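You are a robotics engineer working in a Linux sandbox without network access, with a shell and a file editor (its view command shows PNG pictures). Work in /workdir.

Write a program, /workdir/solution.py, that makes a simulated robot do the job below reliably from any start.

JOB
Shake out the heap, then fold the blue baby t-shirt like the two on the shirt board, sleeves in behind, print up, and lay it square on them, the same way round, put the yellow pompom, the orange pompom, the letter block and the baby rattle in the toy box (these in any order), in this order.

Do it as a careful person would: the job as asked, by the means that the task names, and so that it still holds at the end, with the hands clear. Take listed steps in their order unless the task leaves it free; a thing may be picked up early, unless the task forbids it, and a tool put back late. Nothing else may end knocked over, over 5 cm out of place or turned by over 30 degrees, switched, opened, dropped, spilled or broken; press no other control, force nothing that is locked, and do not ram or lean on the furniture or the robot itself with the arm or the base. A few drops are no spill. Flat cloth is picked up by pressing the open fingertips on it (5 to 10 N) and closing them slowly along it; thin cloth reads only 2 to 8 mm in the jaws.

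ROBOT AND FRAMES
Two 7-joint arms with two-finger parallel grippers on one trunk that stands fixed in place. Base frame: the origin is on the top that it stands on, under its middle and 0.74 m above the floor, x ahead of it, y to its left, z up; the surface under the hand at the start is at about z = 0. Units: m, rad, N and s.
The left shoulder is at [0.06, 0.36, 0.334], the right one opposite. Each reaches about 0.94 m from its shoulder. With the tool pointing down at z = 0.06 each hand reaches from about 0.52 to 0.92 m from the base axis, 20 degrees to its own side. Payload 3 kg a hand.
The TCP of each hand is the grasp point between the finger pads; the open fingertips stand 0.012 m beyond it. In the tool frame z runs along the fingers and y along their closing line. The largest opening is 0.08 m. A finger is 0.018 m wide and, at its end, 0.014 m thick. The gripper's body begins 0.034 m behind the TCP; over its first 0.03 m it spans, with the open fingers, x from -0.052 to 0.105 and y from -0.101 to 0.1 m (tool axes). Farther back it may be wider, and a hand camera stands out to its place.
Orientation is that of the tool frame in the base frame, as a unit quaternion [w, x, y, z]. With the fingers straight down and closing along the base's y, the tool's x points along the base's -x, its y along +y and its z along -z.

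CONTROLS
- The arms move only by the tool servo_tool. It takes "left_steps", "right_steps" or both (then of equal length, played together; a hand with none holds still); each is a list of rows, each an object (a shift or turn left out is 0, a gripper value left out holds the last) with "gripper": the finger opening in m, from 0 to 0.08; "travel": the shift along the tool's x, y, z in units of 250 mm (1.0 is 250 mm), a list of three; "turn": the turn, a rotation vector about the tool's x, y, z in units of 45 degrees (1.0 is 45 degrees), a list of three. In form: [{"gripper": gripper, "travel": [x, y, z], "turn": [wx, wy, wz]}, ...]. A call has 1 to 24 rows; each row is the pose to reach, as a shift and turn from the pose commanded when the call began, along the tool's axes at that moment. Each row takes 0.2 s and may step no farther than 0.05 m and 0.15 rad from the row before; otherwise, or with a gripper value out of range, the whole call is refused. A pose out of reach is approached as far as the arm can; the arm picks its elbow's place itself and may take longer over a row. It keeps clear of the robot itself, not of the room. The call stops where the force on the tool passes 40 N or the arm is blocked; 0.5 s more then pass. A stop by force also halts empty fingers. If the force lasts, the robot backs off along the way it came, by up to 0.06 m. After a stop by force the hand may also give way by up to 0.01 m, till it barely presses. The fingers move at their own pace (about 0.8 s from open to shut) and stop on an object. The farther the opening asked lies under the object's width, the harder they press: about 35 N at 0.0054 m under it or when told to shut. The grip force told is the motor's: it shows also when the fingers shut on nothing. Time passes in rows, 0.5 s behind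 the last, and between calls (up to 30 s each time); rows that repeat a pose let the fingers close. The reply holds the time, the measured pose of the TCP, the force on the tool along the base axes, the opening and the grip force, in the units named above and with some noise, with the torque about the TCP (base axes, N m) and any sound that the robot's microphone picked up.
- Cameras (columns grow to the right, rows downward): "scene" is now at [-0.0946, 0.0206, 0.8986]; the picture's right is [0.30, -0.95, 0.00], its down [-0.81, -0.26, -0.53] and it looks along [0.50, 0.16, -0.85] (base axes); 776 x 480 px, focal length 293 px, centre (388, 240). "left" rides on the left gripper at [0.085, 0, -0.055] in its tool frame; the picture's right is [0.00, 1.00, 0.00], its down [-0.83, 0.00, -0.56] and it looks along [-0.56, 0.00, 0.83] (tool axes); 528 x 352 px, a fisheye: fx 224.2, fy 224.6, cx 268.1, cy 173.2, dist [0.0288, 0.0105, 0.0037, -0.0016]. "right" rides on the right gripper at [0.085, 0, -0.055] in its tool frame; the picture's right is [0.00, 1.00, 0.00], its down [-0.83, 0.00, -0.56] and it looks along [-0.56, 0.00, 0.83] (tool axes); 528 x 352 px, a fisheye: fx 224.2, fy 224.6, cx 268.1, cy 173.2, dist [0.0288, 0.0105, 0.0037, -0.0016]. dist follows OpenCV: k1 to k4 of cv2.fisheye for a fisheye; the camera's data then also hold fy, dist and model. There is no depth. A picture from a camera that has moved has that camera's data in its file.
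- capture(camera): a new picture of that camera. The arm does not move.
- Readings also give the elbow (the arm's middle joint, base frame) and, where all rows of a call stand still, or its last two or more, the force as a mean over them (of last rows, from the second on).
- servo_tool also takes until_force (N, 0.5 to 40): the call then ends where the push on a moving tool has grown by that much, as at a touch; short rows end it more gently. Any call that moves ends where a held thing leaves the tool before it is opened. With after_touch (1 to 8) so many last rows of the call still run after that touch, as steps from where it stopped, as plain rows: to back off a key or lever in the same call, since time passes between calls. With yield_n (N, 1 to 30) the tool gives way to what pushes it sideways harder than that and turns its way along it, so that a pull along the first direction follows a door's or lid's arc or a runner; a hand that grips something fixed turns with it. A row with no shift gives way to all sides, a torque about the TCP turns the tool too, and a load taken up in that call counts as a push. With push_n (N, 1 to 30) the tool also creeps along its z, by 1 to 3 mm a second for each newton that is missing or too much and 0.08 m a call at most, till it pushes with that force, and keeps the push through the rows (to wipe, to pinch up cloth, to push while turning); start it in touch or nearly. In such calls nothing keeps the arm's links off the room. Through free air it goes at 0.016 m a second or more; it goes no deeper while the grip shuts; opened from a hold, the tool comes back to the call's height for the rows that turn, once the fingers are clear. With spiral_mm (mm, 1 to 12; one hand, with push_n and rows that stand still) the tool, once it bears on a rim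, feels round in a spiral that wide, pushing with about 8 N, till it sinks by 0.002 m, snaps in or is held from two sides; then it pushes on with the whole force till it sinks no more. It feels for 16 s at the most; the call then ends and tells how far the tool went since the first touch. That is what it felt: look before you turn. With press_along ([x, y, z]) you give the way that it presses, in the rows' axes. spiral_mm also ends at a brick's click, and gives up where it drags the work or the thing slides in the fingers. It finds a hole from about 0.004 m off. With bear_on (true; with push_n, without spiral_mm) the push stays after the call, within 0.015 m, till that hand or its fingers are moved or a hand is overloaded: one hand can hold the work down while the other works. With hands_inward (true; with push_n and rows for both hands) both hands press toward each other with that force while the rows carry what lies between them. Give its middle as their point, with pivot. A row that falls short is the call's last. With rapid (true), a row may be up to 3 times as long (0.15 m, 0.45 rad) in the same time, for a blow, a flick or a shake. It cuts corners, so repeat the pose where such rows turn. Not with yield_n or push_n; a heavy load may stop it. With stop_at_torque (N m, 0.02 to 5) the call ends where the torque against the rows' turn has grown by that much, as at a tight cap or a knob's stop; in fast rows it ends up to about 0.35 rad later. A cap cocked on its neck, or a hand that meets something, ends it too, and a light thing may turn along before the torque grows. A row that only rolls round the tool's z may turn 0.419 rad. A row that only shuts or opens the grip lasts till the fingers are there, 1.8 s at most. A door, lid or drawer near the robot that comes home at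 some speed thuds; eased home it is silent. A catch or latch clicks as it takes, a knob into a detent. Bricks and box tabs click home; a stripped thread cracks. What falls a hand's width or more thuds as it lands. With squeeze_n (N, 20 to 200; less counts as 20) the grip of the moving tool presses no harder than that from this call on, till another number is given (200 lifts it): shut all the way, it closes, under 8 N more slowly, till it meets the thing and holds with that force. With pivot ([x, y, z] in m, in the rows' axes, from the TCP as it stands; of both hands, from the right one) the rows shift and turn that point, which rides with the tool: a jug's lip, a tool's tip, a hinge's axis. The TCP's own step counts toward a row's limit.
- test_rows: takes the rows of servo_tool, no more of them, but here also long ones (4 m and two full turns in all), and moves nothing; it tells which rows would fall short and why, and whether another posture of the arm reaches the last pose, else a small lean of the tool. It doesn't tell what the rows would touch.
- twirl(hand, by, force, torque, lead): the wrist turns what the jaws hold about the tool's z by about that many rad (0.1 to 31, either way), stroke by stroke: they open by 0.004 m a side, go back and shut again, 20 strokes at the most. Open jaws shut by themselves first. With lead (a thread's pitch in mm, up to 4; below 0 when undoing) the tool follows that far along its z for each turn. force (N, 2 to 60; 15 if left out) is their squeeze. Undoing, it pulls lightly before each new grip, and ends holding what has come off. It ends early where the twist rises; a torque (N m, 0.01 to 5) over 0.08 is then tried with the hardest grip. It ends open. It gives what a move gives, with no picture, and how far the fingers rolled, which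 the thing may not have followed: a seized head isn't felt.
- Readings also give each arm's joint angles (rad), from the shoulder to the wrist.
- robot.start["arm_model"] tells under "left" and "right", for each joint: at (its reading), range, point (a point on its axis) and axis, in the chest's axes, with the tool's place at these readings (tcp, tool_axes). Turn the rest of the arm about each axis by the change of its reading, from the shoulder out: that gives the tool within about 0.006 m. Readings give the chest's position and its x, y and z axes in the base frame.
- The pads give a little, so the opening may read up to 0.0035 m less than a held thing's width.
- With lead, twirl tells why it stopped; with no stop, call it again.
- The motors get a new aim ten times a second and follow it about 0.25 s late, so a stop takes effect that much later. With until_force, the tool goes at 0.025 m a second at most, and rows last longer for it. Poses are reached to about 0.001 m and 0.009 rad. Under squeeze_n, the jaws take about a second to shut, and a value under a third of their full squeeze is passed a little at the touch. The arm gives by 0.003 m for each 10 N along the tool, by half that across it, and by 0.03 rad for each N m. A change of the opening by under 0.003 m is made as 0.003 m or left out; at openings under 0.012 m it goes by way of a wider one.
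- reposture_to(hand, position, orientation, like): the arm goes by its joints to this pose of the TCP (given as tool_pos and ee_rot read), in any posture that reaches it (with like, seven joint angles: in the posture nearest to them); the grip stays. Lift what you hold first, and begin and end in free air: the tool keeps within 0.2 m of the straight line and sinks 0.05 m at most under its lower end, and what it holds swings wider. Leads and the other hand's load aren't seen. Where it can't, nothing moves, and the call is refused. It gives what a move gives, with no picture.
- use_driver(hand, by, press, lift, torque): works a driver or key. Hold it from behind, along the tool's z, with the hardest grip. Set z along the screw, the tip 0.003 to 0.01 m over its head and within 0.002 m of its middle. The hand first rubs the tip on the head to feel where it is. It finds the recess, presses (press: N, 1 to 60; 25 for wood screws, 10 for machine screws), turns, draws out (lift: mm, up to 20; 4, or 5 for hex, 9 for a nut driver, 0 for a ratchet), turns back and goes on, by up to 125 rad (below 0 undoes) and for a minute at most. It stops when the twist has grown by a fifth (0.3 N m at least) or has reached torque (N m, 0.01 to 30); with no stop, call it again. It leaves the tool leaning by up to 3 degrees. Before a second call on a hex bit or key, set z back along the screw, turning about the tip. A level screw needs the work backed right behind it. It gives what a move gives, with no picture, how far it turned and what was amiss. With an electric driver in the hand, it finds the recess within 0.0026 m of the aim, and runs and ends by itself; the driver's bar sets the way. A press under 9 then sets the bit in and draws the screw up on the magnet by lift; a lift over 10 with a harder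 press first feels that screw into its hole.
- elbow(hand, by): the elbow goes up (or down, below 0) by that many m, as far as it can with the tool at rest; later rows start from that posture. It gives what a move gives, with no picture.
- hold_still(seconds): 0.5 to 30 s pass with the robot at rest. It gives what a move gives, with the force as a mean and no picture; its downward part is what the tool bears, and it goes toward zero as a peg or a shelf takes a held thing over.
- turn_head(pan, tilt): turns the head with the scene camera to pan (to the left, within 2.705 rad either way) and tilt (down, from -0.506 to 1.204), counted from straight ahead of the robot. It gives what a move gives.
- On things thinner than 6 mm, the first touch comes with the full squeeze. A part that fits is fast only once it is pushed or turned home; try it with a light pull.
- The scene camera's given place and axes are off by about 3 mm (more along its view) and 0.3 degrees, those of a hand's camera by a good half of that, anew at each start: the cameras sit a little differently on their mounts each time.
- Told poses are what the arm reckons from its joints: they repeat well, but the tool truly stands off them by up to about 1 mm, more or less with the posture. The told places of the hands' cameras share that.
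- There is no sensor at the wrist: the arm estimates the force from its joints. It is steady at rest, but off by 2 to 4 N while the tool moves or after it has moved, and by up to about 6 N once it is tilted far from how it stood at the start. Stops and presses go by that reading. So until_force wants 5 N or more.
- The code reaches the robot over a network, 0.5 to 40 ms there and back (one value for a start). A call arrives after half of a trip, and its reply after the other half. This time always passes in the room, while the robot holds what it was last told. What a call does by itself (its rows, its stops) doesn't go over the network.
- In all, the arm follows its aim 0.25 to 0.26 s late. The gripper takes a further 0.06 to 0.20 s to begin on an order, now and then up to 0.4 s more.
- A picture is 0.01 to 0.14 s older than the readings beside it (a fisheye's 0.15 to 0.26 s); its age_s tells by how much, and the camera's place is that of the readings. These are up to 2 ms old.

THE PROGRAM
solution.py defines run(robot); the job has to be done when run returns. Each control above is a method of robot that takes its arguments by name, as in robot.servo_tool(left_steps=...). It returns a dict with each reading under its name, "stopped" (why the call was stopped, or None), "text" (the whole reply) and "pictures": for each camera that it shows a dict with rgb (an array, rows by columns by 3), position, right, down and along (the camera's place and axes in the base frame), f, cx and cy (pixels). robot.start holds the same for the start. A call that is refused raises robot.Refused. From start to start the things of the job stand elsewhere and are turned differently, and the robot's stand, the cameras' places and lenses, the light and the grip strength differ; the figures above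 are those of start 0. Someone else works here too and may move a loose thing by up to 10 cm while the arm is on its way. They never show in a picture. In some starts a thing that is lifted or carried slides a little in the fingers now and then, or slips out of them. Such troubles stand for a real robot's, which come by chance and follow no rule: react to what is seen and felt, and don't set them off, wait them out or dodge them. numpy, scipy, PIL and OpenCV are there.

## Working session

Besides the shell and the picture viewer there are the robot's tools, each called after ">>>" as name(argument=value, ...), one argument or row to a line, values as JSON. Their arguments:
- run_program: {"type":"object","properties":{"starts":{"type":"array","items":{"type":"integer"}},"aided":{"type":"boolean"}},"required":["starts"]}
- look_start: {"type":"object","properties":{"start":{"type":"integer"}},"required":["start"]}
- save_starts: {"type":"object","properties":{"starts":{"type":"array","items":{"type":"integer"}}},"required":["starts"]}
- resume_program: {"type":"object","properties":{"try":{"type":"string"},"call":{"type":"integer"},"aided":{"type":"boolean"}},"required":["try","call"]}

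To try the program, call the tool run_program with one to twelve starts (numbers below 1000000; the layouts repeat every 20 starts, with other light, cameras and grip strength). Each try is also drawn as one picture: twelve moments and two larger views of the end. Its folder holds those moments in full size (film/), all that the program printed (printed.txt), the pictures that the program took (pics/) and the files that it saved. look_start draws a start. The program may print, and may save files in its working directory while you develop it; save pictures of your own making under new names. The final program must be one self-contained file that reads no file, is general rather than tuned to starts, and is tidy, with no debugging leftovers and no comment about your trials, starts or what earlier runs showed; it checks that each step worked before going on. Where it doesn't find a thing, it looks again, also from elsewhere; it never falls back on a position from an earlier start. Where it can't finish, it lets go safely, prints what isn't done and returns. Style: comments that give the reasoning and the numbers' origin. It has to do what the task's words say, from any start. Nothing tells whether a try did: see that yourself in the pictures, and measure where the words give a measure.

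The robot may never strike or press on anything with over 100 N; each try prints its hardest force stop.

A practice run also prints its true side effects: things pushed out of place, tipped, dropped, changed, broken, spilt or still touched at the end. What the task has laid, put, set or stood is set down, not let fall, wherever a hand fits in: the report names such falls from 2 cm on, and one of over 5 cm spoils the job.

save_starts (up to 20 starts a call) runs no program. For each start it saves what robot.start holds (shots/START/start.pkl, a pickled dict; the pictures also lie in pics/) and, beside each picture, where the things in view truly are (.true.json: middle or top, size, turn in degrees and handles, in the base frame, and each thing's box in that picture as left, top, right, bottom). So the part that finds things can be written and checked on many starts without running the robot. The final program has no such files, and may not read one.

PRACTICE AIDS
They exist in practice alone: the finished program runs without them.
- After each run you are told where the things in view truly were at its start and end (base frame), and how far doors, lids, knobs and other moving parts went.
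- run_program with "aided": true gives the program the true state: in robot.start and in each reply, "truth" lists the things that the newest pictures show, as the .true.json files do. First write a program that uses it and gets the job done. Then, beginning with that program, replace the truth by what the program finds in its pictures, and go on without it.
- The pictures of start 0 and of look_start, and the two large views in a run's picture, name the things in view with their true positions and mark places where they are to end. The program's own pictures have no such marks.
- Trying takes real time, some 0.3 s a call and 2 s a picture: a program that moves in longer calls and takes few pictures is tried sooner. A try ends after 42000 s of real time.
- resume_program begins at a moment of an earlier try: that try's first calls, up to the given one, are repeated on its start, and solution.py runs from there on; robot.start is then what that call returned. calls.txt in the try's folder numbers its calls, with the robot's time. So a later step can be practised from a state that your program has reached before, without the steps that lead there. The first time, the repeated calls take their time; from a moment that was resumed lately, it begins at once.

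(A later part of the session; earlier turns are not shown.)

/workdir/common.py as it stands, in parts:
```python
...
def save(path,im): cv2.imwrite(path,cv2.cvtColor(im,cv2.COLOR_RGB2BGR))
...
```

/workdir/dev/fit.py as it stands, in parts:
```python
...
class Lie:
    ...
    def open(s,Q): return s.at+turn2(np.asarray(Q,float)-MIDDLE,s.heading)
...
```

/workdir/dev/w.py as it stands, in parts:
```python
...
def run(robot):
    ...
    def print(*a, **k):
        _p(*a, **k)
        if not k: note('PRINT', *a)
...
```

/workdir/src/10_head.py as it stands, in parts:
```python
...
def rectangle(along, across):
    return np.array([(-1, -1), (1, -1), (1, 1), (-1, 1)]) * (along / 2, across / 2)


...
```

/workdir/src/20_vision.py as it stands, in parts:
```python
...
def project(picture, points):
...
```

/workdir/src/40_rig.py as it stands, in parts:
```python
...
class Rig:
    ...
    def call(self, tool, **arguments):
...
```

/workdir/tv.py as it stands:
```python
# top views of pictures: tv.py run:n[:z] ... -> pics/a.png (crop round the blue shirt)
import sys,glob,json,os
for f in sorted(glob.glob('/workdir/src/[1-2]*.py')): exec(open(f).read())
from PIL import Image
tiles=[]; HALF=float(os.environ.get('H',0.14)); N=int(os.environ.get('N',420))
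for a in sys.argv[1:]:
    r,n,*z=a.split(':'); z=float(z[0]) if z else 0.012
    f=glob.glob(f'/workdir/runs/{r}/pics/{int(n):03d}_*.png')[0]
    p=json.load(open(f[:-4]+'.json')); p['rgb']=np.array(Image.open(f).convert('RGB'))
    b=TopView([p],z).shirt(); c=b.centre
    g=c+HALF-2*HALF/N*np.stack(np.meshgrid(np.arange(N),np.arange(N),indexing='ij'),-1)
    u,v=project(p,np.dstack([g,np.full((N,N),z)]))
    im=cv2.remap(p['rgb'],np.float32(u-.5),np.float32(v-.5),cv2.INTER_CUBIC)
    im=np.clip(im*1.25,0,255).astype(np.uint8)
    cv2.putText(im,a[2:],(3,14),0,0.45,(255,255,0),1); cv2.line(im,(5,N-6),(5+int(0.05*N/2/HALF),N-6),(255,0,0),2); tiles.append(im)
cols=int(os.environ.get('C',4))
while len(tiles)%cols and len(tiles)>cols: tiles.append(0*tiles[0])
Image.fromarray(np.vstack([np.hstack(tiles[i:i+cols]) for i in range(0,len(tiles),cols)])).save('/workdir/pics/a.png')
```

```bash
cd /workdir; cat dev/stages.py; cat lg.py; cat dev/sres.py
```

```text
# stages.py pattern run... : top views of the last picture before each matching note (K=indices to keep)
import sys,re,subprocess,os,glob
args=[]
for r in sys.argv[2:]:
    r,*keep=r.split('/'); own=[]
    files=sorted(f for f in glob.glob(f'runs/{r}/pics/*.png') if '/000_' not in f); pics=0; last=None; z=0.008
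    for l in open(f'runs/{r}/log.txt'):
        if re.match(r'\s+#\d+ pic',l): pics+=1
        m=re.search(r'"centre":\[[^,]*,[^,]*,([^\]]*)',l)
        if m: z=0.054 if float(m[1])>0.045 else 0.008
        if re.match(sys.argv[1],l) and last!=pics: own.append(f'{r}:{os.path.basename(files[pics-1])[:3]}:{z}'); last=pics
    args+=[own[int(k)] for k in keep[0].split(',')] if keep else own
subprocess.run(['python3','tv.py',*args])
import sys,re
for r in sys.argv[1:]:
    print('==',r); n=''
    for l in open(f'runs/{r}/log.txt'):
        m=re.match(r'\s+#(\d+)',l)
        if m: n=m[1]
        if not l.startswith('   ') or 'SHORT' in l: print(f'#{n}',l.rstrip()[:260])
import sys,re,json,glob,subprocess
args=[]
for r in sys.argv[1:]:
    last=None
    for l in open(f'/workdir/runs/{r}/log.txt'):
        if 'truth' in l: last=json.loads(l.split('truth')[1])
        elif re.match('side|grip|FAILED|SETBACK|strip|bundle|over',l): print(r,l.strip()[:150],'top',last and last['top_z'])
```

```bash
cd /workdir; H=0.16 N=260 C=6 python3 dev/stages.py 'strip|bundle' 043_start4/0,2,5 043_start10 043_start9/0,1,-1 ; for s in 1 6 9 10 14; do python3 lg.py 043_start$s | grep -E "strip|bundle|over|SETBACK|hop" | cut -c1-170; done
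```

```text
#240 strip [ 0.489 -0.24 ] 31.8 sides [0.331 0.158] fill 0.93
#257 bundle [ 0.387 -0.307] 209.3 sides [0.181 0.173] fill 0.91 duck [-0.012  0.004] 746 grips [ 0.074 -0.074]
#263 bundle [ 0.43  -0.216] 287.3 sides [0.18  0.175] fill 0.92 duck [-0.011  0.004] 722 grips [ 0.075 -0.075]
#269 bundle [ 0.451 -0.137] 355.9 sides [0.182 0.175] fill 0.91 duck [-0.011  0.007] 721 grips [ 0.074 -0.075]
#354 SETBACK the shirt board is out of reach
#373 bundle [ 0.451 -0.137] 356.0 sides [0.183 0.175] fill 0.91 duck [-0.012  0.007] 725 grips [ 0.075 -0.076]
#375 hop to [ 0.471 -0.415] 21.0 leans [0.24, 0.24, 0.24, 0.24] costs [0.011 0.011]
#379 SETBACK the edge of the shirt is no longer where it was seen
#387 bundle [ 0.451 -0.135] -1.8 sides [0.181 0.174] fill 0.92 duck [-0.011  0.005] 723 grips [ 0.075 -0.075]
#391 bundle [ 0.451 -0.137] -4.1 sides [0.183 0.175] fill 0.91 duck [-0.012  0.007] 718 grips [ 0.074 -0.075]
#393 hop to [ 0.471 -0.415] 21.0 leans [0.24, 0.24, 0.24, 0.24] costs [0.011 0.011]
#397 SETBACK the edge of the shirt is no longer where it was seen
#406 bundle [ 0.451 -0.136] -1.8 sides [0.181 0.176] fill 0.92 duck [-0.011  0.005] 720 grips [ 0.076 -0.076]
#410 bundle [ 0.451 -0.136] 357.0 sides [0.181 0.175] fill 0.92 duck [-0.011  0.006] 724 grips [ 0.074 -0.075]
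#412 hop to [ 0.471 -0.415] 21.0 leans [0.24, 0.24, 0.24, 0.24] costs [0.011 0.011]
#416 SETBACK the edge of the shirt is no longer where it was seen
#424 bundle [ 0.451 -0.137] 355.8 sides [0.183 0.175] fill 0.9 duck [-0.011  0.007] 724 grips [ 0.074 -0.075]
#428 bundle [ 0.451 -0.135] 358.4 sides [0.181 0.174] fill 0.92 duck [-0.011  0.005] 721 grips [ 0.075 -0.075]
#430 hop to [ 0.471 -0.416] 21.0 leans [0.24, 0.24, 0.24, 0.24] costs [0.011 0.011]
#434 SETBACK the edge of the shirt is no longer where it was seen
#442 bundle [ 0.451 -0.137] 356.5 sides [0.182 0.174] fill 0.91 duck [-0.011  0.006] 720 grips [ 0.074 -0.075]
#446 bundle [ 0.45  -0.136] 357.2 sides [0.181 0.175] fill 0.92 duck [-0.011  0.006] 719 grips [ 0.075 -0.075]
#448 hop to [ 0.469 -0.415] 21.0 leans [0.24, 0.24, 0.24, 0.24] costs [0.011 0.011]
#452 SETBACK the edge of the shirt is no longer where it was seen
#460 bundle [ 0.451 -0.135] -1.6 sides [0.18  0.174] fill 0.92 duck [-0.011  0.005] 718 grips [ 0.075 -0.075]
#460 SETBACK the folded shirt does not come to lie square on the pile
#177 strip [ 0.45  -0.188] 30.5 sides [0.327 0.145] fill 0.96
#187 SETBACK the cloth is not in the jaws
#192 strip [ 0.436 -0.194] 31.2 sides [0.319 0.148] fill 0.97
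#203 SETBACK the cloth is not in the jaws
#212 strip [ 0.351 -0.243] 32.3 sides [0.161 0.166] fill 0.85
#212 SETBACK the shirt does not lie in a straight strip
#364 strip [ 0.483 -0.269] 203.6 sides [0.325 0.149] fill 0.96
#381 bundle [ 0.588 -0.22 ] 27.0 sides [0.177 0.174] fill 0.93 duck [-0.029 -0.002] 454 grips [ 0.069 -0.067]
#387 bundle [ 0.485 -0.107] 30.2 sides [0.176 0.176] fill 0.93 duck [-0.029 -0.   ] 408 grips [ 0.068 -0.068]
#403 bundle [ 0.485 -0.106] 30.2 sides [0.177 0.176] fill 0.92 duck [-0.029 -0.   ] 414 grips [ 0.068 -0.068]
#405 hop to [ 0.412 -0.425] -0.0 leans [0.24, 0.24, 0.32, 0.24] costs [0.012 0.013]
#421 bundle [ 0.406 -0.424] 357.1 sides [0.183 0.172] fill 0.92 duck [-0.027 -0.001] 423 grips [ 0.064 -0.069]
#423 over [ 0.008  0.004 -0.004  0.005] turn -2.5
#163 strip [ 0.462 -0.265] 199.5 sides [0.33  0.151] fill 0.98
#180 bundle [ 0.576 -0.224] 24.0 sides [0.176 0.162] fill 0.94 duck [-0.028  0.009] 720 grips [ 0.068 -0.06 ]
#186 bundle [ 0.482 -0.128] 19.3 sides [0.177 0.162] fill 0.94 duck [-0.027  0.01 ] 716 grips [ 0.068 -0.06 ]
#196 bundle [ 0.482 -0.128] 19.2 sides [0.177 0.162] fill 0.94 duck [-0.027  0.01 ] 722 grips [ 0.068 -0.059]
#198 hop to [ 0.432 -0.438] 6.0 leans [0.24, 0.32, 0.32, 0.24] costs [0.013 0.017]
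#214 bundle [ 0.424 -0.43 ] 10.3 sides [0.178 0.167] fill 0.94 duck [-0.028  0.011] 689 grips [ 0.063 -0.057]
#216 over [ 0.005 -0.008  0.     0.011] turn 5.1
#126 strip [ 0.44  -0.113] 31.4 sides [0.336 0.159] fill 0.98
#144 bundle [ 0.34  -0.174] 214.9 sides [0.177 0.169] fill 0.95 duck [-0.034  0.011] 710 grips [ 0.068 -0.066]
#146 SETBACK the hand did not get down onto the shirt
#155 bundle [ 0.341 -0.175] 214.6 sides [0.176 0.169] fill 0.95 duck [-0.033  0.011] 711 grips [ 0.068 -0.066]
#161 bundle [ 0.402 -0.14 ] 293.3 sides [0.176 0.169] fill 0.96 duck [-0.031  0.009] 685 grips [ 0.068 -0.068]
#167 bundle [ 0.443 -0.114] 348.6 sides [0.176 0.168] fill 0.96 duck [-0.03   0.009] 682 grips [ 0.067 -0.068]
#195 bundle [ 0.443 -0.114] 348.5 sides [0.176 0.168] fill 0.97 duck [-0.031  0.008] 685 grips [ 0.067 -0.068]
#197 hop to [ 0.442 -0.386] 7.0 leans [0.24, 0.24, 0.24, 0.24] costs [0.012 0.012]
#213 bundle [ 0.445 -0.399] 10.4 sides [0.183 0.196] fill 0.9 duck [-0.028  0.024] 638 grips [ 0.079 -0.058]
#215 over [0.002 0.027 0.005 0.006] turn 3.8
#215 SETBACK the shirt is not folded neatly
#347 strip [ 0.471 -0.144] 211.6 sides [0.339 0.137] fill 0.99
#357 SETBACK the cloth is not in the jaws
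#362 strip [ 0.477 -0.14 ] 211.1 sides [0.329 0.141] fill 0.98
#380 bundle [ 0.583 -0.077] 30.2 sides [0.189 0.145] fill 0.95 duck [-0.026  0.006] 725 grips [ 0.057 -0.057]
#386 bundle [ 0.531 -0.074] 30.5 sides [0.188 0.146] fill 0.96 duck [-0.025  0.007] 738 grips [ 0.057 -0.057]
#396 bundle [ 0.531 -0.075] 30.1 sides [0.187 0.146] fill 0.96 duck [-0.024  0.007] 741 grips [ 0.057 -0.057]
#398 hop to [ 0.434 -0.367] 12.0 leans [0.32, 0.0, 0.32, 0.32] costs [0.026 0.014]
#414 bundle [ 0.424 -0.378] 20.6 sides [0.196 0.173] fill 0.86 duck [-0.018  0.016] 697 grips [ 0.069 -0.039]
#416 over [ 0.021  0.003 -0.005  0.006] turn 8.0
#419 hop to [ 0.435 -0.368] 13.0 leans [0.32, 0.32, 0.32, 0.32] costs [0.037 0.015]
#435 bundle [ 0.425 -0.36 ] 9.8 sides [0.199 0.171] fill 0.89 duck [-0.018  0.023] 686 grips [ 0.063 -0.057]
#437 over [0.018 0.001 0.004 0.01 ] turn -2.5
#439 hop to [ 0.433 -0.365] 12.0 leans [0.24, 0.32, 0.24, 0.32] costs [0.047 0.014]
#455 bundle [ 0.426 -0.359] 276.6 sides [0.167 0.205] fill 0.87 duck [-0.025 -0.019] 585 grips [ 0.079 -0.09 ]
#457 over [ 0.022 -0.     0.002  0.006] turn -95.1
#471 SETBACK the arms cannot carry the folded shirt over
#479 bundle [ 0.426 -0.358] 276.3 sides [0.166 0.206] fill 0.87 duck [-0.026 -0.02 ] 590 grips [ 0.08  -0.091]
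#481 over [ 0.022 -0.001  0.004  0.006] turn -95.4
#495 SETBACK the arms cannot carry the folded shirt over
#503 bundle [ 0.426 -0.359] 276.5 sides [0.167 0.206] fill 0.87 duck [-0.026 -0.02 ] 593 grips [ 0.079 -0.09 ]
#503 SETBACK the folded shirt does not come to lie square on the pile
#125 strip [ 0.428 -0.189] 208.1 sides [0.334 0.149] fill 0.97
#142 bundle [ 0.539 -0.141] 28.1 sides [0.176 0.176] fill 0.91 duck [-0.028  0.017] 598 grips [ 0.072 -0.064]
#148 bundle [ 0.492 -0.102] 29.8 sides [0.176 0.176] fill 0.91 duck [-0.026  0.017] 606 grips [ 0.073 -0.064]
#164 bundle [ 0.492 -0.102] 29.8 sides [0.176 0.177] fill 0.91 duck [-0.026  0.017] 613 grips [ 0.073 -0.064]
#166 hop to [ 0.427 -0.414] -1.0 leans [0.24, 0.24, 0.32, 0.24] costs [0.012 0.013]
#182 bundle [ 0.417 -0.414] 358.9 sides [0.184 0.184] fill 0.86 duck [-0.025  0.019] 680 grips [ 0.068 -0.063]
#184 over [ 0.011  0.013 -0.006  0.009] turn 0.9
```

View /workdir/pics/a.png

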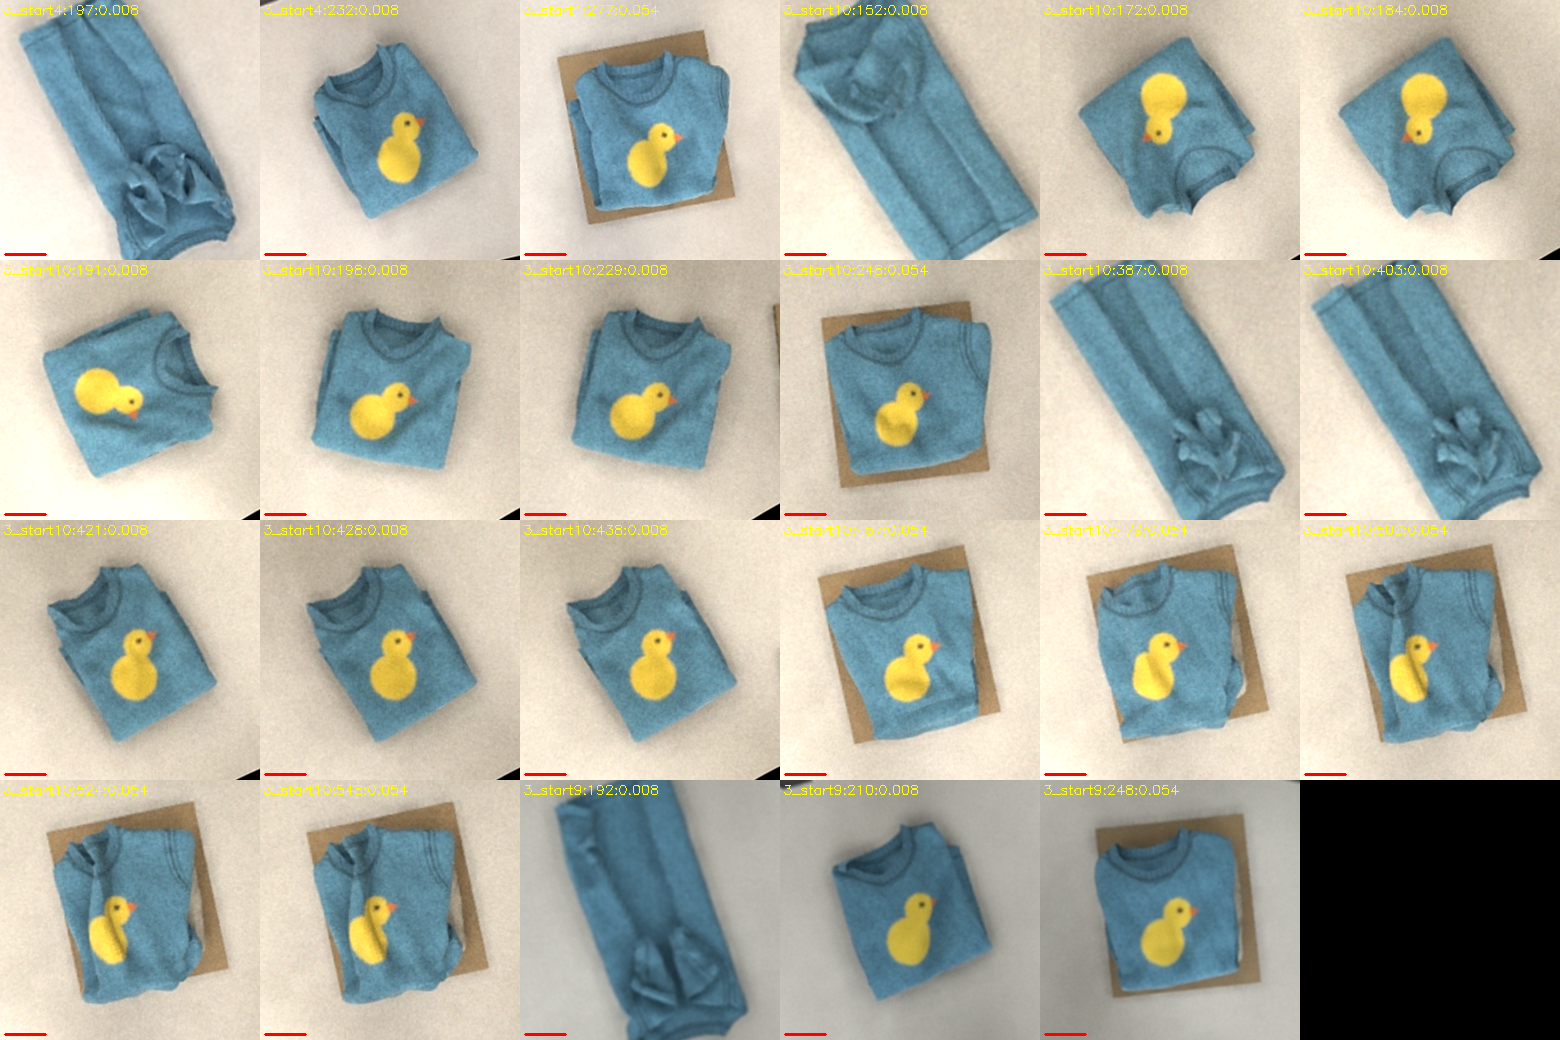

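```bash
cd /workdir; grep -n -E "^   #(22[2-9]|23[0-9]|240) " runs/043_start4/log.txt | cut -c1-200; ls runs/043_start4/pics | sed -n '/^25[5-9]/p;/^26/p;/^27/p' | grep png | tr '\n' ' '; cat mont.py; ls runs/043_start4 runs/043_start4/film
```

```text
269:   #223 [2559s t=364.5] 13 l:[0.38,0.36,0.301] Fz0 w40.3 e0.62 r:[0.419,-0.519,0.3] Fz-1 w39.7 e0.63  
270:   #224 test: left hand would fall short: row 7 (row 7: the arm would meet the other arm; short by 0.056 m and 0.0 rad; another posture of the arm reaches the last pose)
272:   #225 [2568s t=368.9] 15 l:[0.375,-0.06,0.14] Fz1 w40.3 e0.62 r:[0.46,-0.203,0.141] Fz0 w39.7 e0.65  
273:   #226 pic left
275:   #227 pic right
277:   #228 [2576s t=370.8] 3 l:[0.394,-0.077,0.067] Fz0 w40.3 e0.57 r:[0.465,-0.2,0.045] Fz-0 w39.7 e0.60  SHORT
279:   #229 [2587s t=371.7] 2 l:[0.399,-0.081,0.044] Fz0 w40.3 e0.56 r:[0.464,-0.199,0.046] Fz-1 w39.7 e0.60  
280:   #230 [2618s t=374.1] 4 until_force l:[0.403,-0.089,0.021] Fz2 w40.3 e0.54 r:[0.466,-0.2,0.021] Fz3 w39.4 e0.59 stopped in row 4 (right hand): the force on the tool changed by as much as was ask
281:   #231 [2651s t=376.1] 7 push_n l:[0.42,-0.081,0.02] Fz8 w7.7 e0.54 r:[0.483,-0.189,0.02] Fz8 w3.7 e0.59  
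282:   #232 [2662s t=376.8] 1 l:[0.42,-0.08,0.021] Fz5 w7.7 e0.54 r:[0.483,-0.189,0.021] Fz5 w3.4 e0.59  
285:   #233 [2716s t=382.4] 24 l:[0.505,-0.322,0.263] Fz-0 w7.4 e0.46 r:[0.522,-0.445,0.266] Fz-2 w3.1 e0.65  
286:   #234 [2751s t=385.5] 12 l:[0.357,-0.347,0.074] Fz2 w7.4 e0.44 r:[0.374,-0.471,0.074] Fz2 w3.1 e0.64  
287:   #235 [2767s t=386.4] 1 l:[0.357,-0.346,0.073] Fz1 w21.1 e0.44 r:[0.374,-0.472,0.073] Fz2 w17.0 e0.64  
288:   #236 [2794s t=389.1] 7 l:[0.328,-0.352,0.163] Fz0 w40.3 e0.49 r:[0.346,-0.475,0.162] Fz-0 w40.0 e0.65  
289:   #238 [2800s t=393.6] 20 l:[0.378,0.359,0.302] Fz-1 w40.3 e0.62  
290:   #239 [2805s t=398.3] 17 r:[0.466,-0.405,0.32] Fz-2 w40.0 e0.66  
291:   #240 pic right
256_right.png 261_left.png 262_right.png 277_right.png 279_right.png # mont.py run [last N pictures] [columns] [width]
import cv2,glob,sys,numpy as np
r=sys.argv[1]; fs=sorted(glob.glob(f'runs/{r}/pics/*.png')); a=sys.argv[2]
fs=[f for f in fs if int(f.split('/')[-1][:3]) in map(int,a.split(','))] if ',' in a else fs[-int(a):]
C=int(sys.argv[3]) if len(sys.argv)>3 else 4; W=int(sys.argv[4]) if len(sys.argv)>4 else 400
ims=[]
for f in fs:
    im=cv2.resize(cv2.imread(f),(W,W*2//3),interpolation=cv2.INTER_AREA); cv2.putText(im,f.split('/')[-1][:-4],(5,18),0,0.6,(0,255,255),2); ims.append(im)
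ims+=[ims[0]*0]*(-len(ims)%C)
cv2.imwrite('pics/a.png',np.vstack([np.hstack(ims[i:i+C]) for i in range(0,len(ims),C)]))
runs/043_start4:
calls.txt
film
film.png
log.txt
pics
printed.txt
solution.py

runs/043_start4/film:
00_0s.png
01_27s.png
02_49s.png
03_77s.png
04_110s.png
05_163s.png
06_203s.png
07_270s.png
08_374s.png
09_463s.png
10_516s.png
11_561s.png
```

```bash
cd /workdir; grep -n -E "^   #(12[0-9]|13[0-9]|14[0-6]) |^[a-z]" runs/043_start10/log.txt | sed -n 1,75p | cut -c1-230; cat runs/043_start10/calls.txt | sed -n 120,130p | cut -c1-200; grep -n -i "box\|tub" runs/043_start10/printed.txt | head
```

```text
12:slide to [ 0.4   -0.519] -0.0
16:board [ 0.385 -0.372] -27.1
17:push [4.712 3.5   0.099] to [ 0.414 -0.278] -7.2
24:board [ 0.413 -0.283] -7.8
25:push [1.571 0.5   0.239] to [ 0.395 -0.521] -0.9
32:board [ 0.395 -0.51 ] -0.7
36:open_out: area 0.0213 shown 0.16 flat False up False holds [] at [ 0.565 -0.033] 113.0
76:stretch to [ 0.4   -0.114] 330.0 way -174.0 cost 0.05
86:open_out: area 0.0632 shown 0.51 flat False up True holds [0, 3] at [ 0.386 -0.13 ] 186.0
87:lay_out 0 to [ 0.44  -0.124] 30.0 cost 0.032 best 0.032 crossing [ 6. 30.]
105:open_out: area 0.0892 shown 0.66 flat True up False holds [0, 1, 2, 3] at [ 0.436 -0.116] 32.0
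109:close: flat True area 0.0886 [ 0.441 -0.113] 32.7 costs [0.001, 0.0, 0.0, 0.0]
111:side 1 edges [0.127 0.127 0.126 0.124 0.121 0.175 0.191 0.141]
112:fold leans [0.0]
126:side 1 edges [0.079 0.079 0.078 0.078 0.077 0.075 0.077 0.078]
127:side -1 edges [0.131 0.124 0.127 0.128 0.157 0.191 0.186 0.14 ]
128:fold leans [0.0]
134:   #120 [1583s t=201.6] 7 push_n r:[0.586,-0.217,0.017] Fz7 w2.6 e0.51  
135:   #121 [1594s t=202.3] 1 r:[0.585,-0.216,0.017] Fz3 w2.6 e0.51  
136:   #122 [1634s t=205.2] 12 r:[0.507,-0.073,0.032] Fz3 w2.6 e0.53  
137:   #123 [1650s t=206.3] 1 r:[0.507,-0.073,0.031] Fz2 w16.6 e0.53  
138:   #124 [1670s t=208.2] 7 r:[0.492,-0.047,0.122] Fz1 w39.6 e0.58  
139:   #125 [1674s t=210.6] 9 r:[0.484,-0.086,0.42] Fz1 w39.6 e0.64  
140:   #126 pic right
142:side -1 edges [0.077 0.077 0.076 0.079 0.081 0.081 0.085 0.085]
143:strip [ 0.44  -0.113] 31.4 sides [0.336 0.159] fill 0.98
144:upper [0.159]
145:bring costs [0.012 0.011]
146:   #128 [1684s t=215.1] 13 l:[0.38,0.36,0.3] Fz-1 w40.1 e0.63 r:[0.422,-0.519,0.299] Fz3 w39.6 e0.65  
147:fold leans [-0.24, -0.24]
148:   #130 [1692s t=219.4] 15 l:[0.512,0.052,0.14] Fz1 w46.1 e0.62 r:[0.622,-0.122,0.139] Fz2 w45.6 e0.56  
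149:   #131 pic left
151:   #132 pic right
153:   #133 [1699s t=220.7] 3 l:[0.512,0.023,0.045] Fz0 w46.1 e0.56 r:[0.607,-0.103,0.045] Fz2 w45.6 e0.51  
154:   #134 [1728s t=222.8] 4 until_force l:[0.515,0.016,0.016] Fz2 w46.1 e0.54 r:[0.604,-0.097,0.017] Fz4 w45.6 e0.49 stopped in row 4 (right hand): the force on the tool changed by as much as was asked; the commanded pose now l 
155:   #135 [1757s t=224.7] 7 push_n l:[0.498,0.004,0.016] Fz7 w5.0 e0.55 r:[0.585,-0.108,0.017] Fz4 w4.7 e0.50  
156:   #136 [1768s t=225.4] 1 l:[0.497,0.004,0.016] Fz3 w5.0 e0.55 r:[0.584,-0.109,0.018] Fz2 w4.6 e0.50  
157:   #137 [1823s t=229.3] 16 l:[0.273,-0.131,0.035] Fz2 w5.0 e0.57 r:[0.334,-0.26,0.037] Fz2 w4.6 e0.62  
158:   #138 [1836s t=230.2] 1 l:[0.273,-0.131,0.035] Fz1 w19.0 e0.57 r:[0.334,-0.26,0.037] Fz3 w18.6 e0.62  
159:   #139 [1869s t=233.2] 7 l:[0.248,-0.147,0.125] Fz0 w40.0 e0.62 r:[0.309,-0.276,0.126] Fz-0 w39.6 e0.61  
160:   #141 [1875s t=236.9] 16 l:[0.379,0.358,0.302] Fz1 w40.0 e0.58  
161:   #142 [1878s t=238.8] reposture_to hand position orientation like l:[0.38,0.359,0.3] Fz1 w40.0 e0.63 r:[0.309,-0.276,0.126] Fz0 w39.6 e0.61  
162:   #143 [1883s t=242.1] 14 r:[0.374,-0.151,0.275] Fz1 w39.6 e0.51  
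163:   #144 pic right
165:bundle [ 0.34  -0.174] 214.9 sides [0.177 0.169] fill 0.95 duck [-0.034  0.011] 710 grips [ 0.068 -0.066]
166:bring costs [1.001 0.022]
167:slide cloth to [ 0.4   -0.138] 295.0 goal [ 0.44  -0.114] -10.0
168:   #145 [1889s t=244.5] 7 r:[0.34,-0.174,0.055] Fz2 w79.6 e0.46  
169:   #146 [1892s t=245.2] 5 until_force r:[0.34,-0.174,0.055] Fz3 w79.6 e0.46  SHORT
181:bundle [ 0.341 -0.175] 214.6 sides [0.176 0.169] fill 0.95 duck [-0.033  0.011] 711 grips [ 0.068 -0.066]
182:bring costs [1.001 0.022]
183:slide cloth to [ 0.399 -0.139] 295.0 goal [ 0.44  -0.114] -10.0
191:bundle [ 0.402 -0.14 ] 293.3 sides [0.176 0.169] fill 0.96 duck [-0.031  0.009] 685 grips [ 0.068 -0.068]
192:bring costs [0.04  0.018]
193:slide cloth to [ 0.44  -0.114] 350.0 goal [ 0.44  -0.114] -10.0
201:bundle [ 0.443 -0.114] 348.6 sides [0.176 0.168] fill 0.96 duck [-0.03   0.009] 682 grips [ 0.067 -0.068]
202:bring costs [0.017 0.017]
203:dock cost 0.013
204:slide to [ 0.45 -0.38] 10.0
208:board [ 0.395 -0.509] -0.6
209:push [ 1.571 -0.5    0.029] to [ 0.395 -0.538] -1.4
216:board [ 0.395 -0.532] -1.0
217:push [ 4.712 -5.5    0.085] to [ 0.416 -0.451] -27.8
224:board [ 0.416 -0.456] -27.1
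225:push [4.712 4.5   0.106] to [ 0.44  -0.354] 0.2
232:board [ 0.441 -0.358] -1.0
233:push [1.571 5.5   0.029] to [ 0.443 -0.387] 8.1
240:board [ 0.442 -0.386] 6.7
244:bundle [ 0.443 -0.114] 348.5 sides [0.176 0.168] fill 0.97 duck [-0.031  0.008] 685 grips [ 0.067 -0.068]
246:hop to [ 0.442 -0.386] 7.0 leans [0.24, 0.24, 0.24, 0.24] costs [0.012 0.012]
256:slid [0.01  0.001]
257:slid [0.004 0.   ]
266:bundle [ 0.445 -0.399] 10.4 sides [0.183 0.196] fill 0.9 duck [-0.028  0.024] 638 grips [ 0.079 -0.058]
270:board [ 0.442 -0.385] 6.6
271:over [0.002 0.027 0.005 0.006] turn 3.8
120 201.6 s servo_tool
121 202.3 s servo_tool
122 205.2 s servo_tool
123 206.3 s servo_tool
124 208.2 s servo_tool
125 210.6 s servo_tool
126 210.6 s capture
127 211.0 s test_rows
128 215.1 s servo_tool
129 215.1 s test_rows
130 219.4 s servo_tool
```

```bash
cd /workdir; ls shots | head -30; python3 - <<'E'
import json,glob
for f in sorted(glob.glob('shots/10/pics/*scene*.true.json'))+sorted(glob.glob('shots/10/*scene*.true.json')):
    print(f)
    d=json.load(open(f))
    for t in (d if isinstance(d,list) else d.get('things',d)): print(t)
E
```

```text
0
1
10
11
12
13
14
15
16
17
18
19
2
3
4
5
6
7
8
9
shots/10/pics/000_scene.true.json
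{'name': 'blue baby t-shirt', 'centre': [0.462, 0.026, 0.03], 'corners': [[0.435, 0.094, 0.016], [0.416, -0.062, 0.01], [0.518, -0.049, 0.002], [0.501, 0.102, 0.028]], 'top_z': 0.097, 'own_corners': [[0.477, -0.003, 0.001], [0.414, -0.028, 0.002], [0.385, -0.009, 0.001], [0.524, 0.079, 0.001]], 'lies_open': 0.22, 'neck': [0.426, 0.013, 0.034], 'box': [433, 240, 492, 296]}
{'name': 'pompom', 'centre': [0.254, 0.305, 0.028], 'size': [0.045, 0.045, 0.043], 'yaw': -90.0, 'tilt': 0, 'foot_top_z': [0.006, 0.049], 'box': [332, 282, 349, 300]}
{'name': 'toy box', 'top': [0.479, 0.255, 0.01], 'size': [0.174, 0.144], 'yaw': -90.0}
{'name': 'pompom', 'centre': [0.237, 0.218, 0.028], 'size': [0.045, 0.045, 0.043], 'yaw': -13.0, 'tilt': 0, 'foot_top_z': [0.006, 0.049], 'box': [358, 299, 376, 317]}
{'name': 'letter block', 'centre': [0.338, 0.334, 0.024], 'size': [0.036, 0.036, 0.036], 'yaw': 91.0, 'tilt': 0, 'foot_top_z': [0.006, 0.042], 'box': [336, 254, 353, 273]}
{'name': 'baby rattle', 'centre': [0.341, 0.201, 0.021], 'size': [0.094, 0.03, 0.03], 'yaw': 79.0, 'tilt': 0, 'foot_top_z': [0.006, 0.036], 'box': [372, 266, 404, 291]}
{'name': 'toy box', 'centre': [0.479, 0.255, 0.031], 'size': [0.18, 0.15, 0.05], 'yaw': -90.0, 'tilt': 0, 'foot_top_z': [0.006, 0.056], 'box': [350, 202, 425, 266]}
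{'name': 'sewing tub', 'centre': [0.679, 0.28, 0.035], 'size': [0.27, 0.2, 0.07], 'yaw': -90.0, 'tilt': 0, 'foot_top_z': [0.0, 0.07], 'box': [355, 148, 451, 223]}
{'name': 'toy board', 'centre': [0.389, 0.255, 0.003], 'size': [0.2, 0.35, 0.006], 'yaw': -90.0, 'tilt': 0, 'foot_top_z': [0.0, 0.006], 'box': [319, 226, 428, 327]}
{'name': 'light switch rocker', 'centre': [0.785, 0.5, 0.453], 'handles': [[0.786, 0.5, 0.433]], 'moves': 'turns', 'axis': [0.0, -1.0, 0.0], 'pivot': [0.787, 0.5, 0.453], 'now': 7.0, 'shut_open': [-7.0, 7.0], 'box': [336, 10, 354, 35]}
```

```bash
cd /workdir; grep -E "^   #(16[6-9]|17[0-8]|18[3-9]|19[0-4]) " runs/043_start4/log.txt | cut -c1-190; echo; grep -E "^   #(17[7-9]|18[0-8]|19[3-9]|20[0-4]) " runs/043_start6/log.txt | cut -c1-190; echo;  grep -E "^   #(34[7-9]|35[0-8]) " runs/043_start10/log.txt | cut -c1-190
```

```text
   #166 [2016s t=269.8] 10 r:[0.509,-0.215,0.42] Fz-0 w40.0 e0.65  
   #167 pic right
   #169 [2025s t=272.9] 10 l:[0.38,0.36,0.3] Fz-1 w39.7 e0.63 r:[0.42,-0.52,0.301] Fz-0 w40.0 e0.65  
   #171 [2032s t=276.6] 16 l:[0.281,-0.208,0.141] Fz1 w45.6 e0.59 r:[0.375,-0.381,0.139] Fz-1 w45.9 e0.66  
   #172 pic left
   #173 pic right
   #174 [2041s t=277.9] 3 l:[0.3,-0.246,0.045] Fz2 w45.6 e0.52 r:[0.356,-0.354,0.045] Fz-1 w45.9 e0.64  
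   #175 [2068s t=280.0] 4 until_force l:[0.303,-0.254,0.019] Fz2 w45.6 e0.50 r:[0.353,-0.348,0.018] Fz3 w45.9 e0.62 stopped in row 4 (left hand): the force on the tool changed by as much as 
   #176 [2102s t=281.9] 7 push_n l:[0.322,-0.245,0.019] Fz7 w0.0 e0.50 r:[0.372,-0.337,0.018] Fz2 w4.7 e0.62  
   #177 [2115s t=282.6] 1 l:[0.322,-0.245,0.019] Fz4 w0.0 e0.50 r:[0.372,-0.337,0.018] Fz4 w4.7 e0.62  
   #178 [2144s t=284.2] 1 l:[0.322,-0.245,0.02] Fz1 w40.0 e0.50 r:[0.372,-0.337,0.018] Fz4 w39.4 e0.61  
   #184 [2180s t=294.9] 10 l:[0.38,0.36,0.3] Fz-2 w40.0 e0.63 r:[0.42,-0.519,0.301] Fz-1 w39.4 e0.65  
   #186 [2186s t=298.7] 16 l:[0.301,-0.204,0.141] Fz-0 w45.9 e0.59 r:[0.389,-0.374,0.14] Fz-0 w45.6 e0.66  
   #187 pic left
   #188 pic right
   #189 [2193s t=300.0] 3 l:[0.312,-0.242,0.046] Fz1 w45.9 e0.52 r:[0.377,-0.343,0.044] Fz-1 w45.6 e0.63  
   #190 [2218s t=302.1] 4 until_force l:[0.315,-0.251,0.019] Fz4 w46.2 e0.50 r:[0.375,-0.337,0.02] Fz-1 w45.6 e0.62 stopped in row 4 (left hand): the force on the tool changed by as much as 
   #191 [2252s t=304.3] 7 push_n l:[0.336,-0.242,0.019] Fz7 w2.2 e0.50 r:[0.395,-0.325,0.018] Fz10 w3.7 e0.61  
   #192 [2265s t=305.0] 1 l:[0.336,-0.241,0.019] Fz3 w2.2 e0.50 r:[0.395,-0.325,0.018] Fz7 w3.7 e0.61  
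   #193 [2331s t=309.5] 16 l:[0.601,-0.1,0.036] Fz0 w2.2 e0.47 r:[0.636,-0.197,0.035] Fz0 w3.7 e0.53  
   #194 [2352s t=310.6] 1 l:[0.601,-0.1,0.036] Fz-0 w16.1 e0.47 r:[0.636,-0.197,0.034] Fz-0 w17.7 e0.53  

   #177 pic right
   #179 [2295s t=293.1] 11 l:[0.38,0.36,0.3] Fz1 w39.6 e0.62 r:[0.42,-0.52,0.3] Fz-2 w40.0 e0.65  
   #181 [2303s t=296.6] 15 l:[0.533,-0.041,0.138] Fz3 w45.7 e0.59 r:[0.631,-0.203,0.139] Fz-1 w46.1 e0.58  
   #182 pic left
   #183 pic right
   #184 [2313s t=298.0] 3 l:[0.566,-0.06,0.045] Fz2 w45.7 e0.52 r:[0.62,-0.166,0.045] Fz0 w46.1 e0.53  
   #185 [2340s t=300.1] 4 until_force l:[0.57,-0.066,0.018] Fz4 w45.7 e0.50 r:[0.617,-0.159,0.018] Fz3 w46.1 e0.51 stopped in row 4 (right hand): the force on the tool changed by as much as 
   #186 [2374s t=302.0] 7 push_n l:[0.552,-0.078,0.018] Fz7 w3.2 e0.50 r:[0.598,-0.17,0.018] Fz7 w0.0 e0.52  
   #187 [2385s t=302.7] 1 l:[0.55,-0.078,0.018] Fz4 w3.2 e0.50 r:[0.596,-0.17,0.018] Fz3 w0.0 e0.52  
   #188 [2402s t=303.8] 1 l:[0.551,-0.078,0.018] Fz4 w40.3 e0.50 r:[0.596,-0.17,0.018] Fz3 w40.0 e0.52  
   #194 [2432s t=313.4] 11 l:[0.38,0.36,0.3] Fz1 w40.3 e0.62 r:[0.419,-0.521,0.3] Fz1 w40.0 e0.65  
   #196 [2439s t=316.9] 15 l:[0.509,-0.039,0.14] Fz0 w46.4 e0.60 r:[0.611,-0.207,0.14] Fz-1 w46.1 e0.59  
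   #197 pic left
   #198 pic right
   #199 [2444s t=318.2] 3 l:[0.537,-0.066,0.044] Fz1 w46.4 e0.53 r:[0.607,-0.176,0.045] Fz1 w46.1 e0.54  
   #200 [2466s t=320.2] 4 until_force l:[0.541,-0.074,0.018] Fz4 w46.4 e0.51 r:[0.601,-0.168,0.018] Fz3 w46.1 e0.52 stopped in row 4 (left hand): the force on the tool changed by as much as 
   #201 [2494s t=322.2] 7 push_n l:[0.523,-0.086,0.018] Fz6 w4.0 e0.51 r:[0.582,-0.179,0.017] Fz5 w1.8 e0.53  
   #202 [2504s t=322.9] 1 l:[0.522,-0.086,0.018] Fz3 w3.6 e0.51 r:[0.581,-0.179,0.018] Fz3 w1.8 e0.53  
   #203 [2545s t=326.6] 16 l:[0.277,-0.235,0.037] Fz1 w3.2 e0.52 r:[0.332,-0.332,0.036] Fz0 w0.0 e0.63  
   #204 [2554s t=327.7] 1 l:[0.277,-0.235,0.037] Fz0 w40.3 e0.52 r:[0.332,-0.332,0.036] Fz-0 w40.0 e0.63  

   #347 pic right
   #349 [4171s t=596.2] 12 l:[0.38,0.36,0.3] Fz0 w40.0 e0.63 r:[0.421,-0.519,0.301] Fz2 w39.8 e0.65  
   #351 [4178s t=600.0] 16 l:[0.291,-0.148,0.141] Fz2 w46.0 e0.61 r:[0.392,-0.306,0.141] Fz2 w45.8 e0.65  
   #352 pic left
   #353 pic right
   #354 [4183s t=601.4] 3 l:[0.295,-0.178,0.045] Fz0 w46.0 e0.55 r:[0.365,-0.282,0.045] Fz2 w45.8 e0.62  
   #355 [4203s t=603.4] 4 until_force l:[0.297,-0.184,0.019] Fz3 w46.0 e0.53 r:[0.361,-0.276,0.018] Fz4 w45.8 e0.60 stopped in row 4 (right hand): the force on the tool changed by as much as
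   #356 [4230s t=605.3] 7 push_n l:[0.317,-0.172,0.018] Fz6 w0.0 e0.53 r:[0.38,-0.264,0.018] Fz9 w4.2 e0.60  
   #357 [4241s t=606.0] 1 l:[0.317,-0.172,0.018] Fz4 w0.0 e0.53 r:[0.38,-0.263,0.018] Fz4 w4.2 e0.60  
   #358 [4271s t=607.9] 1 l:[0.317,-0.172,0.018] Fz2 w39.8 e0.53 r:[0.379,-0.263,0.018] Fz3 w40.2 e0.60  
```

```bash
cd /workdir; cat > dev/pn.py <<'E'
# pn.py run call... : picture numbers of capture calls
import sys,re,glob,os
r=sys.argv[1]; files=sorted(f for f in glob.glob(f'runs/{r}/pics/*.png') if '/000_' not in f); k=0; out=[]
for l in open(f'runs/{r}/log.txt'):
    m=re.match(r'\s+#(\d+) pic',l)
    if m:
        if m[1] in sys.argv[2:]: out.append(os.path.basename(files[k])[:3])
        k+=1
print(','.join(out))
E
python3 mont.py 043_start4 $(python3 dev/pn.py 043_start4 167 171 172 182 186 187 188) 3 520
```

```text
(no output)
```

View /workdir/pics/a.png

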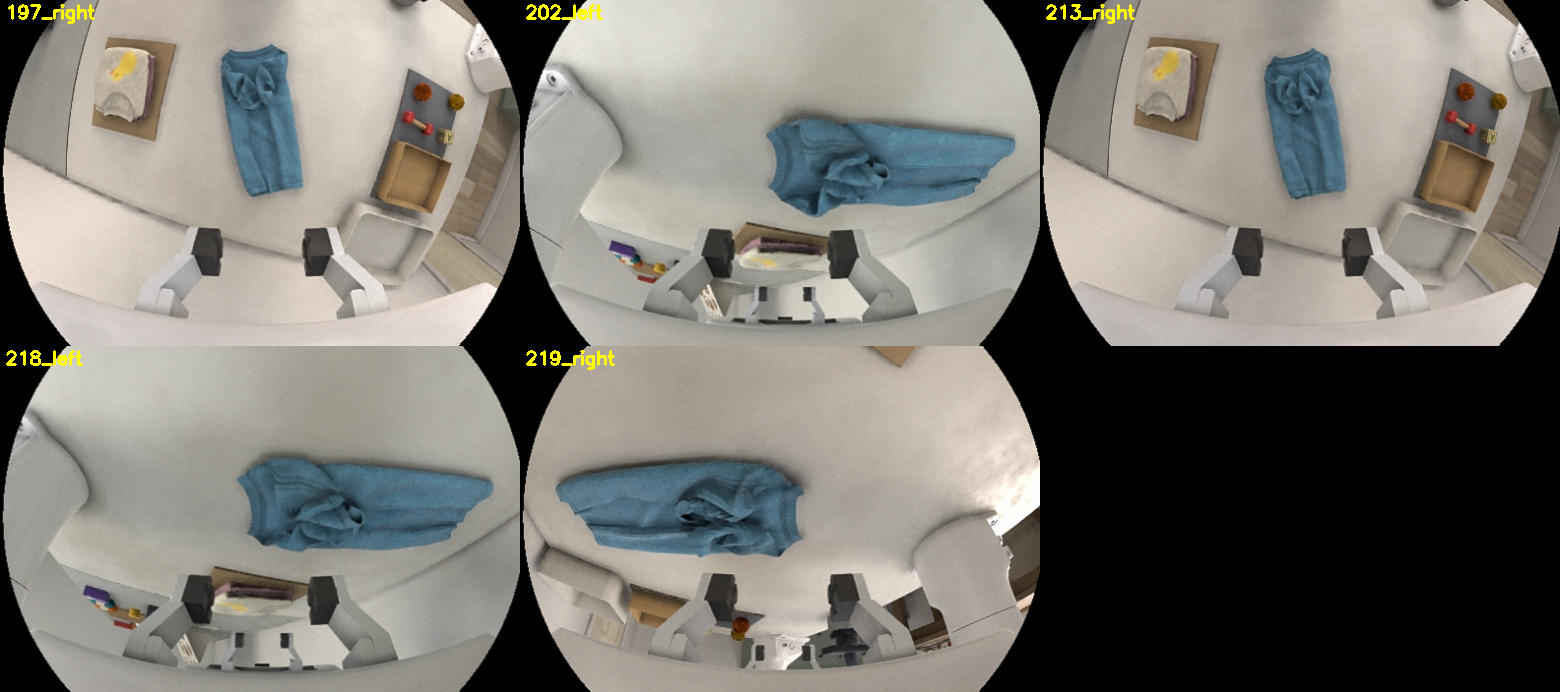

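```bash
cd /workdir; cat tv.py; cat common.py | head -40
```

```text
# top views of pictures: tv.py run:n[:z] ... -> pics/a.png (crop round the blue shirt)
import sys,glob,json,os
for f in sorted(glob.glob('/workdir/src/[1-2]*.py')): exec(open(f).read())
from PIL import Image
tiles=[]; HALF=float(os.environ.get('H',0.14)); N=int(os.environ.get('N',420))
for a in sys.argv[1:]:
    r,n,*z=a.split(':'); z=float(z[0]) if z else 0.012
    f=glob.glob(f'/workdir/runs/{r}/pics/{int(n):03d}_*.png')[0]
    p=json.load(open(f[:-4]+'.json')); p['rgb']=np.array(Image.open(f).convert('RGB'))
    b=TopView([p],z).shirt(); c=b.centre
    g=c+HALF-2*HALF/N*np.stack(np.meshgrid(np.arange(N),np.arange(N),indexing='ij'),-1)
    u,v=project(p,np.dstack([g,np.full((N,N),z)]))
    im=cv2.remap(p['rgb'],np.float32(u-.5),np.float32(v-.5),cv2.INTER_CUBIC)
    im=np.clip(im*1.25,0,255).astype(np.uint8)
    cv2.putText(im,a[2:],(3,14),0,0.45,(255,255,0),1); cv2.line(im,(5,N-6),(5+int(0.05*N/2/HALF),N-6),(255,0,0),2); tiles.append(im)
cols=int(os.environ.get('C',4))
while len(tiles)%cols and len(tiles)>cols: tiles.append(0*tiles[0])
Image.fromarray(np.vstack([np.hstack(tiles[i:i+cols]) for i in range(0,len(tiles),cols)])).save('/workdir/pics/a.png')
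import numpy as np, cv2, json, pickle
def load_pic(path):
    d=json.load(open(path[:-4]+'.json'))
    for k in ('position','right','down','along','dist'):
        if k in d: d[k]=np.array(d[k],float)
    d['rgb']=cv2.cvtColor(cv2.imread(path),cv2.COLOR_BGR2RGB)
    return d
def project(p,P):
    P=np.asarray(P,float); d=P-p['position']
    x=d@p['right']; y=d@p['down']; z=d@p['along']
    if p.get('model')=='fisheye':
        r=np.hypot(x,y); th=np.arctan2(r,z); k=p['dist']; t2=th*th
        td=th*(1+t2*(k[0]+t2*(k[1]+t2*(k[2]+t2*k[3]))))
        s=td/np.maximum(r,1e-9)
        return np.stack([p['cx']+p['f']*x*s,p['cy']+p['fy']*y*s],-1)
    z=np.maximum(z,1e-6)
    return np.stack([p['cx']+p['f']*x/z,p['cy']+p['f']*y/z],-1)
def ortho(p,x0,x1,y0,y1,z=0,res=0.001):
    xs=np.arange(x1,x0,-res); ys=np.arange(y1,y0,-res)
    X,Y=np.meshgrid(xs,ys,indexing='ij')
    uv=project(p,np.stack([X,Y,np.full_like(X,z)],-1)).astype(np.float32)
    return cv2.remap(p['rgb'],uv[...,0]-0.5,uv[...,1]-0.5,cv2.INTER_CUBIC)
def grid(im,x1,y1,res,step=0.1):
    im=im.copy();H,W=im.shape[:2]
    for x in np.arange(-1,1.5,step):
        r=int(round((x1-x)/res))
        if 0<=r<H: cv2.line(im,(0,r),(8,r),(255,0,0),1); cv2.putText(im,f'{x:.2f}',(9,r+4),0,0.35,(255,0,0),1)
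    for y in np.arange(-1,1,step):
        c=int(round((y1-y)/res))
        if 0<=c<W: cv2.line(im,(c,0),(c,8),(255,0,0),1); cv2.putText(im,f'{y:.2f}',(c-14,19),0,0.35,(255,0,0),1)
    return im
def save(path,im): cv2.imwrite(path,cv2.cvtColor(im,cv2.COLOR_RGB2BGR))
def tile(ims,n):
    h=max(i.shape[0] for i in ims); w=max(i.shape[1] for i in ims)
    ims=[np.pad(i,((0,h-i.shape[0]),(0,w-i.shape[1]),(0,0))) for i in ims]
    while len(ims)%n: ims.append(np.zeros_like(ims[0]))
    return np.vstack([np.hstack(ims[k:k+n]) for k in range(0,len(ims),n)])
```

```bash
cd /workdir; cat > dev/grips.py <<'E'
# grips.py kind run... : top view at each 'strip'/'bundle' note followed by a two-handed pinch, with the fingers drawn
import sys,re,glob,os,json
for f in sorted(glob.glob('/workdir/src/[1-2]*.py')): exec(open(f).read())
from PIL import Image
HALF=float(os.environ.get('H',0.1)); N=int(os.environ.get('N',300)); tiles=[]
for r in sys.argv[2:]:
    files=sorted(f for f in glob.glob(f'runs/{r}/pics/*.png') if '/000_' not in f); k=0; pic=None; down=None
    for l in open(f'runs/{r}/log.txt'):
        if re.match(r'\s+#\d+ pic',l): k+=1
        if l.startswith(sys.argv[1]): pic=files[k-1]
        elif re.match('strip|bundle|open_out',l): pic=None
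        hs=re.findall(r'[lr]:(\[[^\]]*\]) Fz\S+ w(\S+)',l)
        if pic and len(hs)==2 and 'until_force' in l: down=[np.array(json.loads(h[0])) for h in hs]
        if pic and len(hs)==2 and 'push_n' in l:
            shut=[np.array(json.loads(h[0])) for h in hs]
            p=json.load(open(pic[:-4]+'.json')); p['rgb']=np.array(Image.open(pic).convert('RGB'))
            c=(shut[0]+shut[1])[:2]/2; o=np.mean([d[:2]-s[:2] for d,s in zip(down,shut)],0); o/=np.linalg.norm(o); t=np.array([-o[1],o[0]])
            a=HALF-2*HALF/N*np.arange(N); g=c-0.03*o+a[:,None,None]*o+a[None,:,None]*t
            u,v=project(p,np.dstack([g,np.full((N,N),0.012)]))
            im=np.clip(cv2.remap(p['rgb'],np.float32(u-.5),np.float32(v-.5),cv2.INTER_CUBIC)*1.3,0,255).astype(np.uint8)
            px=lambda q:(int((HALF-(q-c)@t)*N/2/HALF),int((HALF-(q-c+0.03*o)@o)*N/2/HALF))
            for d,s,h in zip(down,shut,hs):
                for base,sg in ((s[:2],-1),(2*d[:2]-s[:2],1)):
                    cv2.rectangle(im,px(base+0.009*t),px(base-0.009*t+sg*0.014*o),(255,0,0) if float(h[1])<2.3 else (0,255,0),1)
                x,y=px(s[:2]); cv2.putText(im,f'{h[1]} z{s[2]*1000:.0f}',(x-35,y+45),0,0.45,(255,255,255),1)
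            cv2.putText(im,r+' '+l.split()[0],(3,14),0,0.45,(255,255,0),1); tiles.append(im); pic=None
cols=int(os.environ.get('C',5)); tiles+=[0*tiles[0]]*(-len(tiles)%cols)
Image.fromarray(np.vstack([np.hstack(tiles[i:i+cols]) for i in range(0,len(tiles),cols)])).save('/workdir/pics/a.png')
E
python3 dev/grips.py strip $(ls runs | grep -E '^0(43|38)_')
```

```text
(no output)
```

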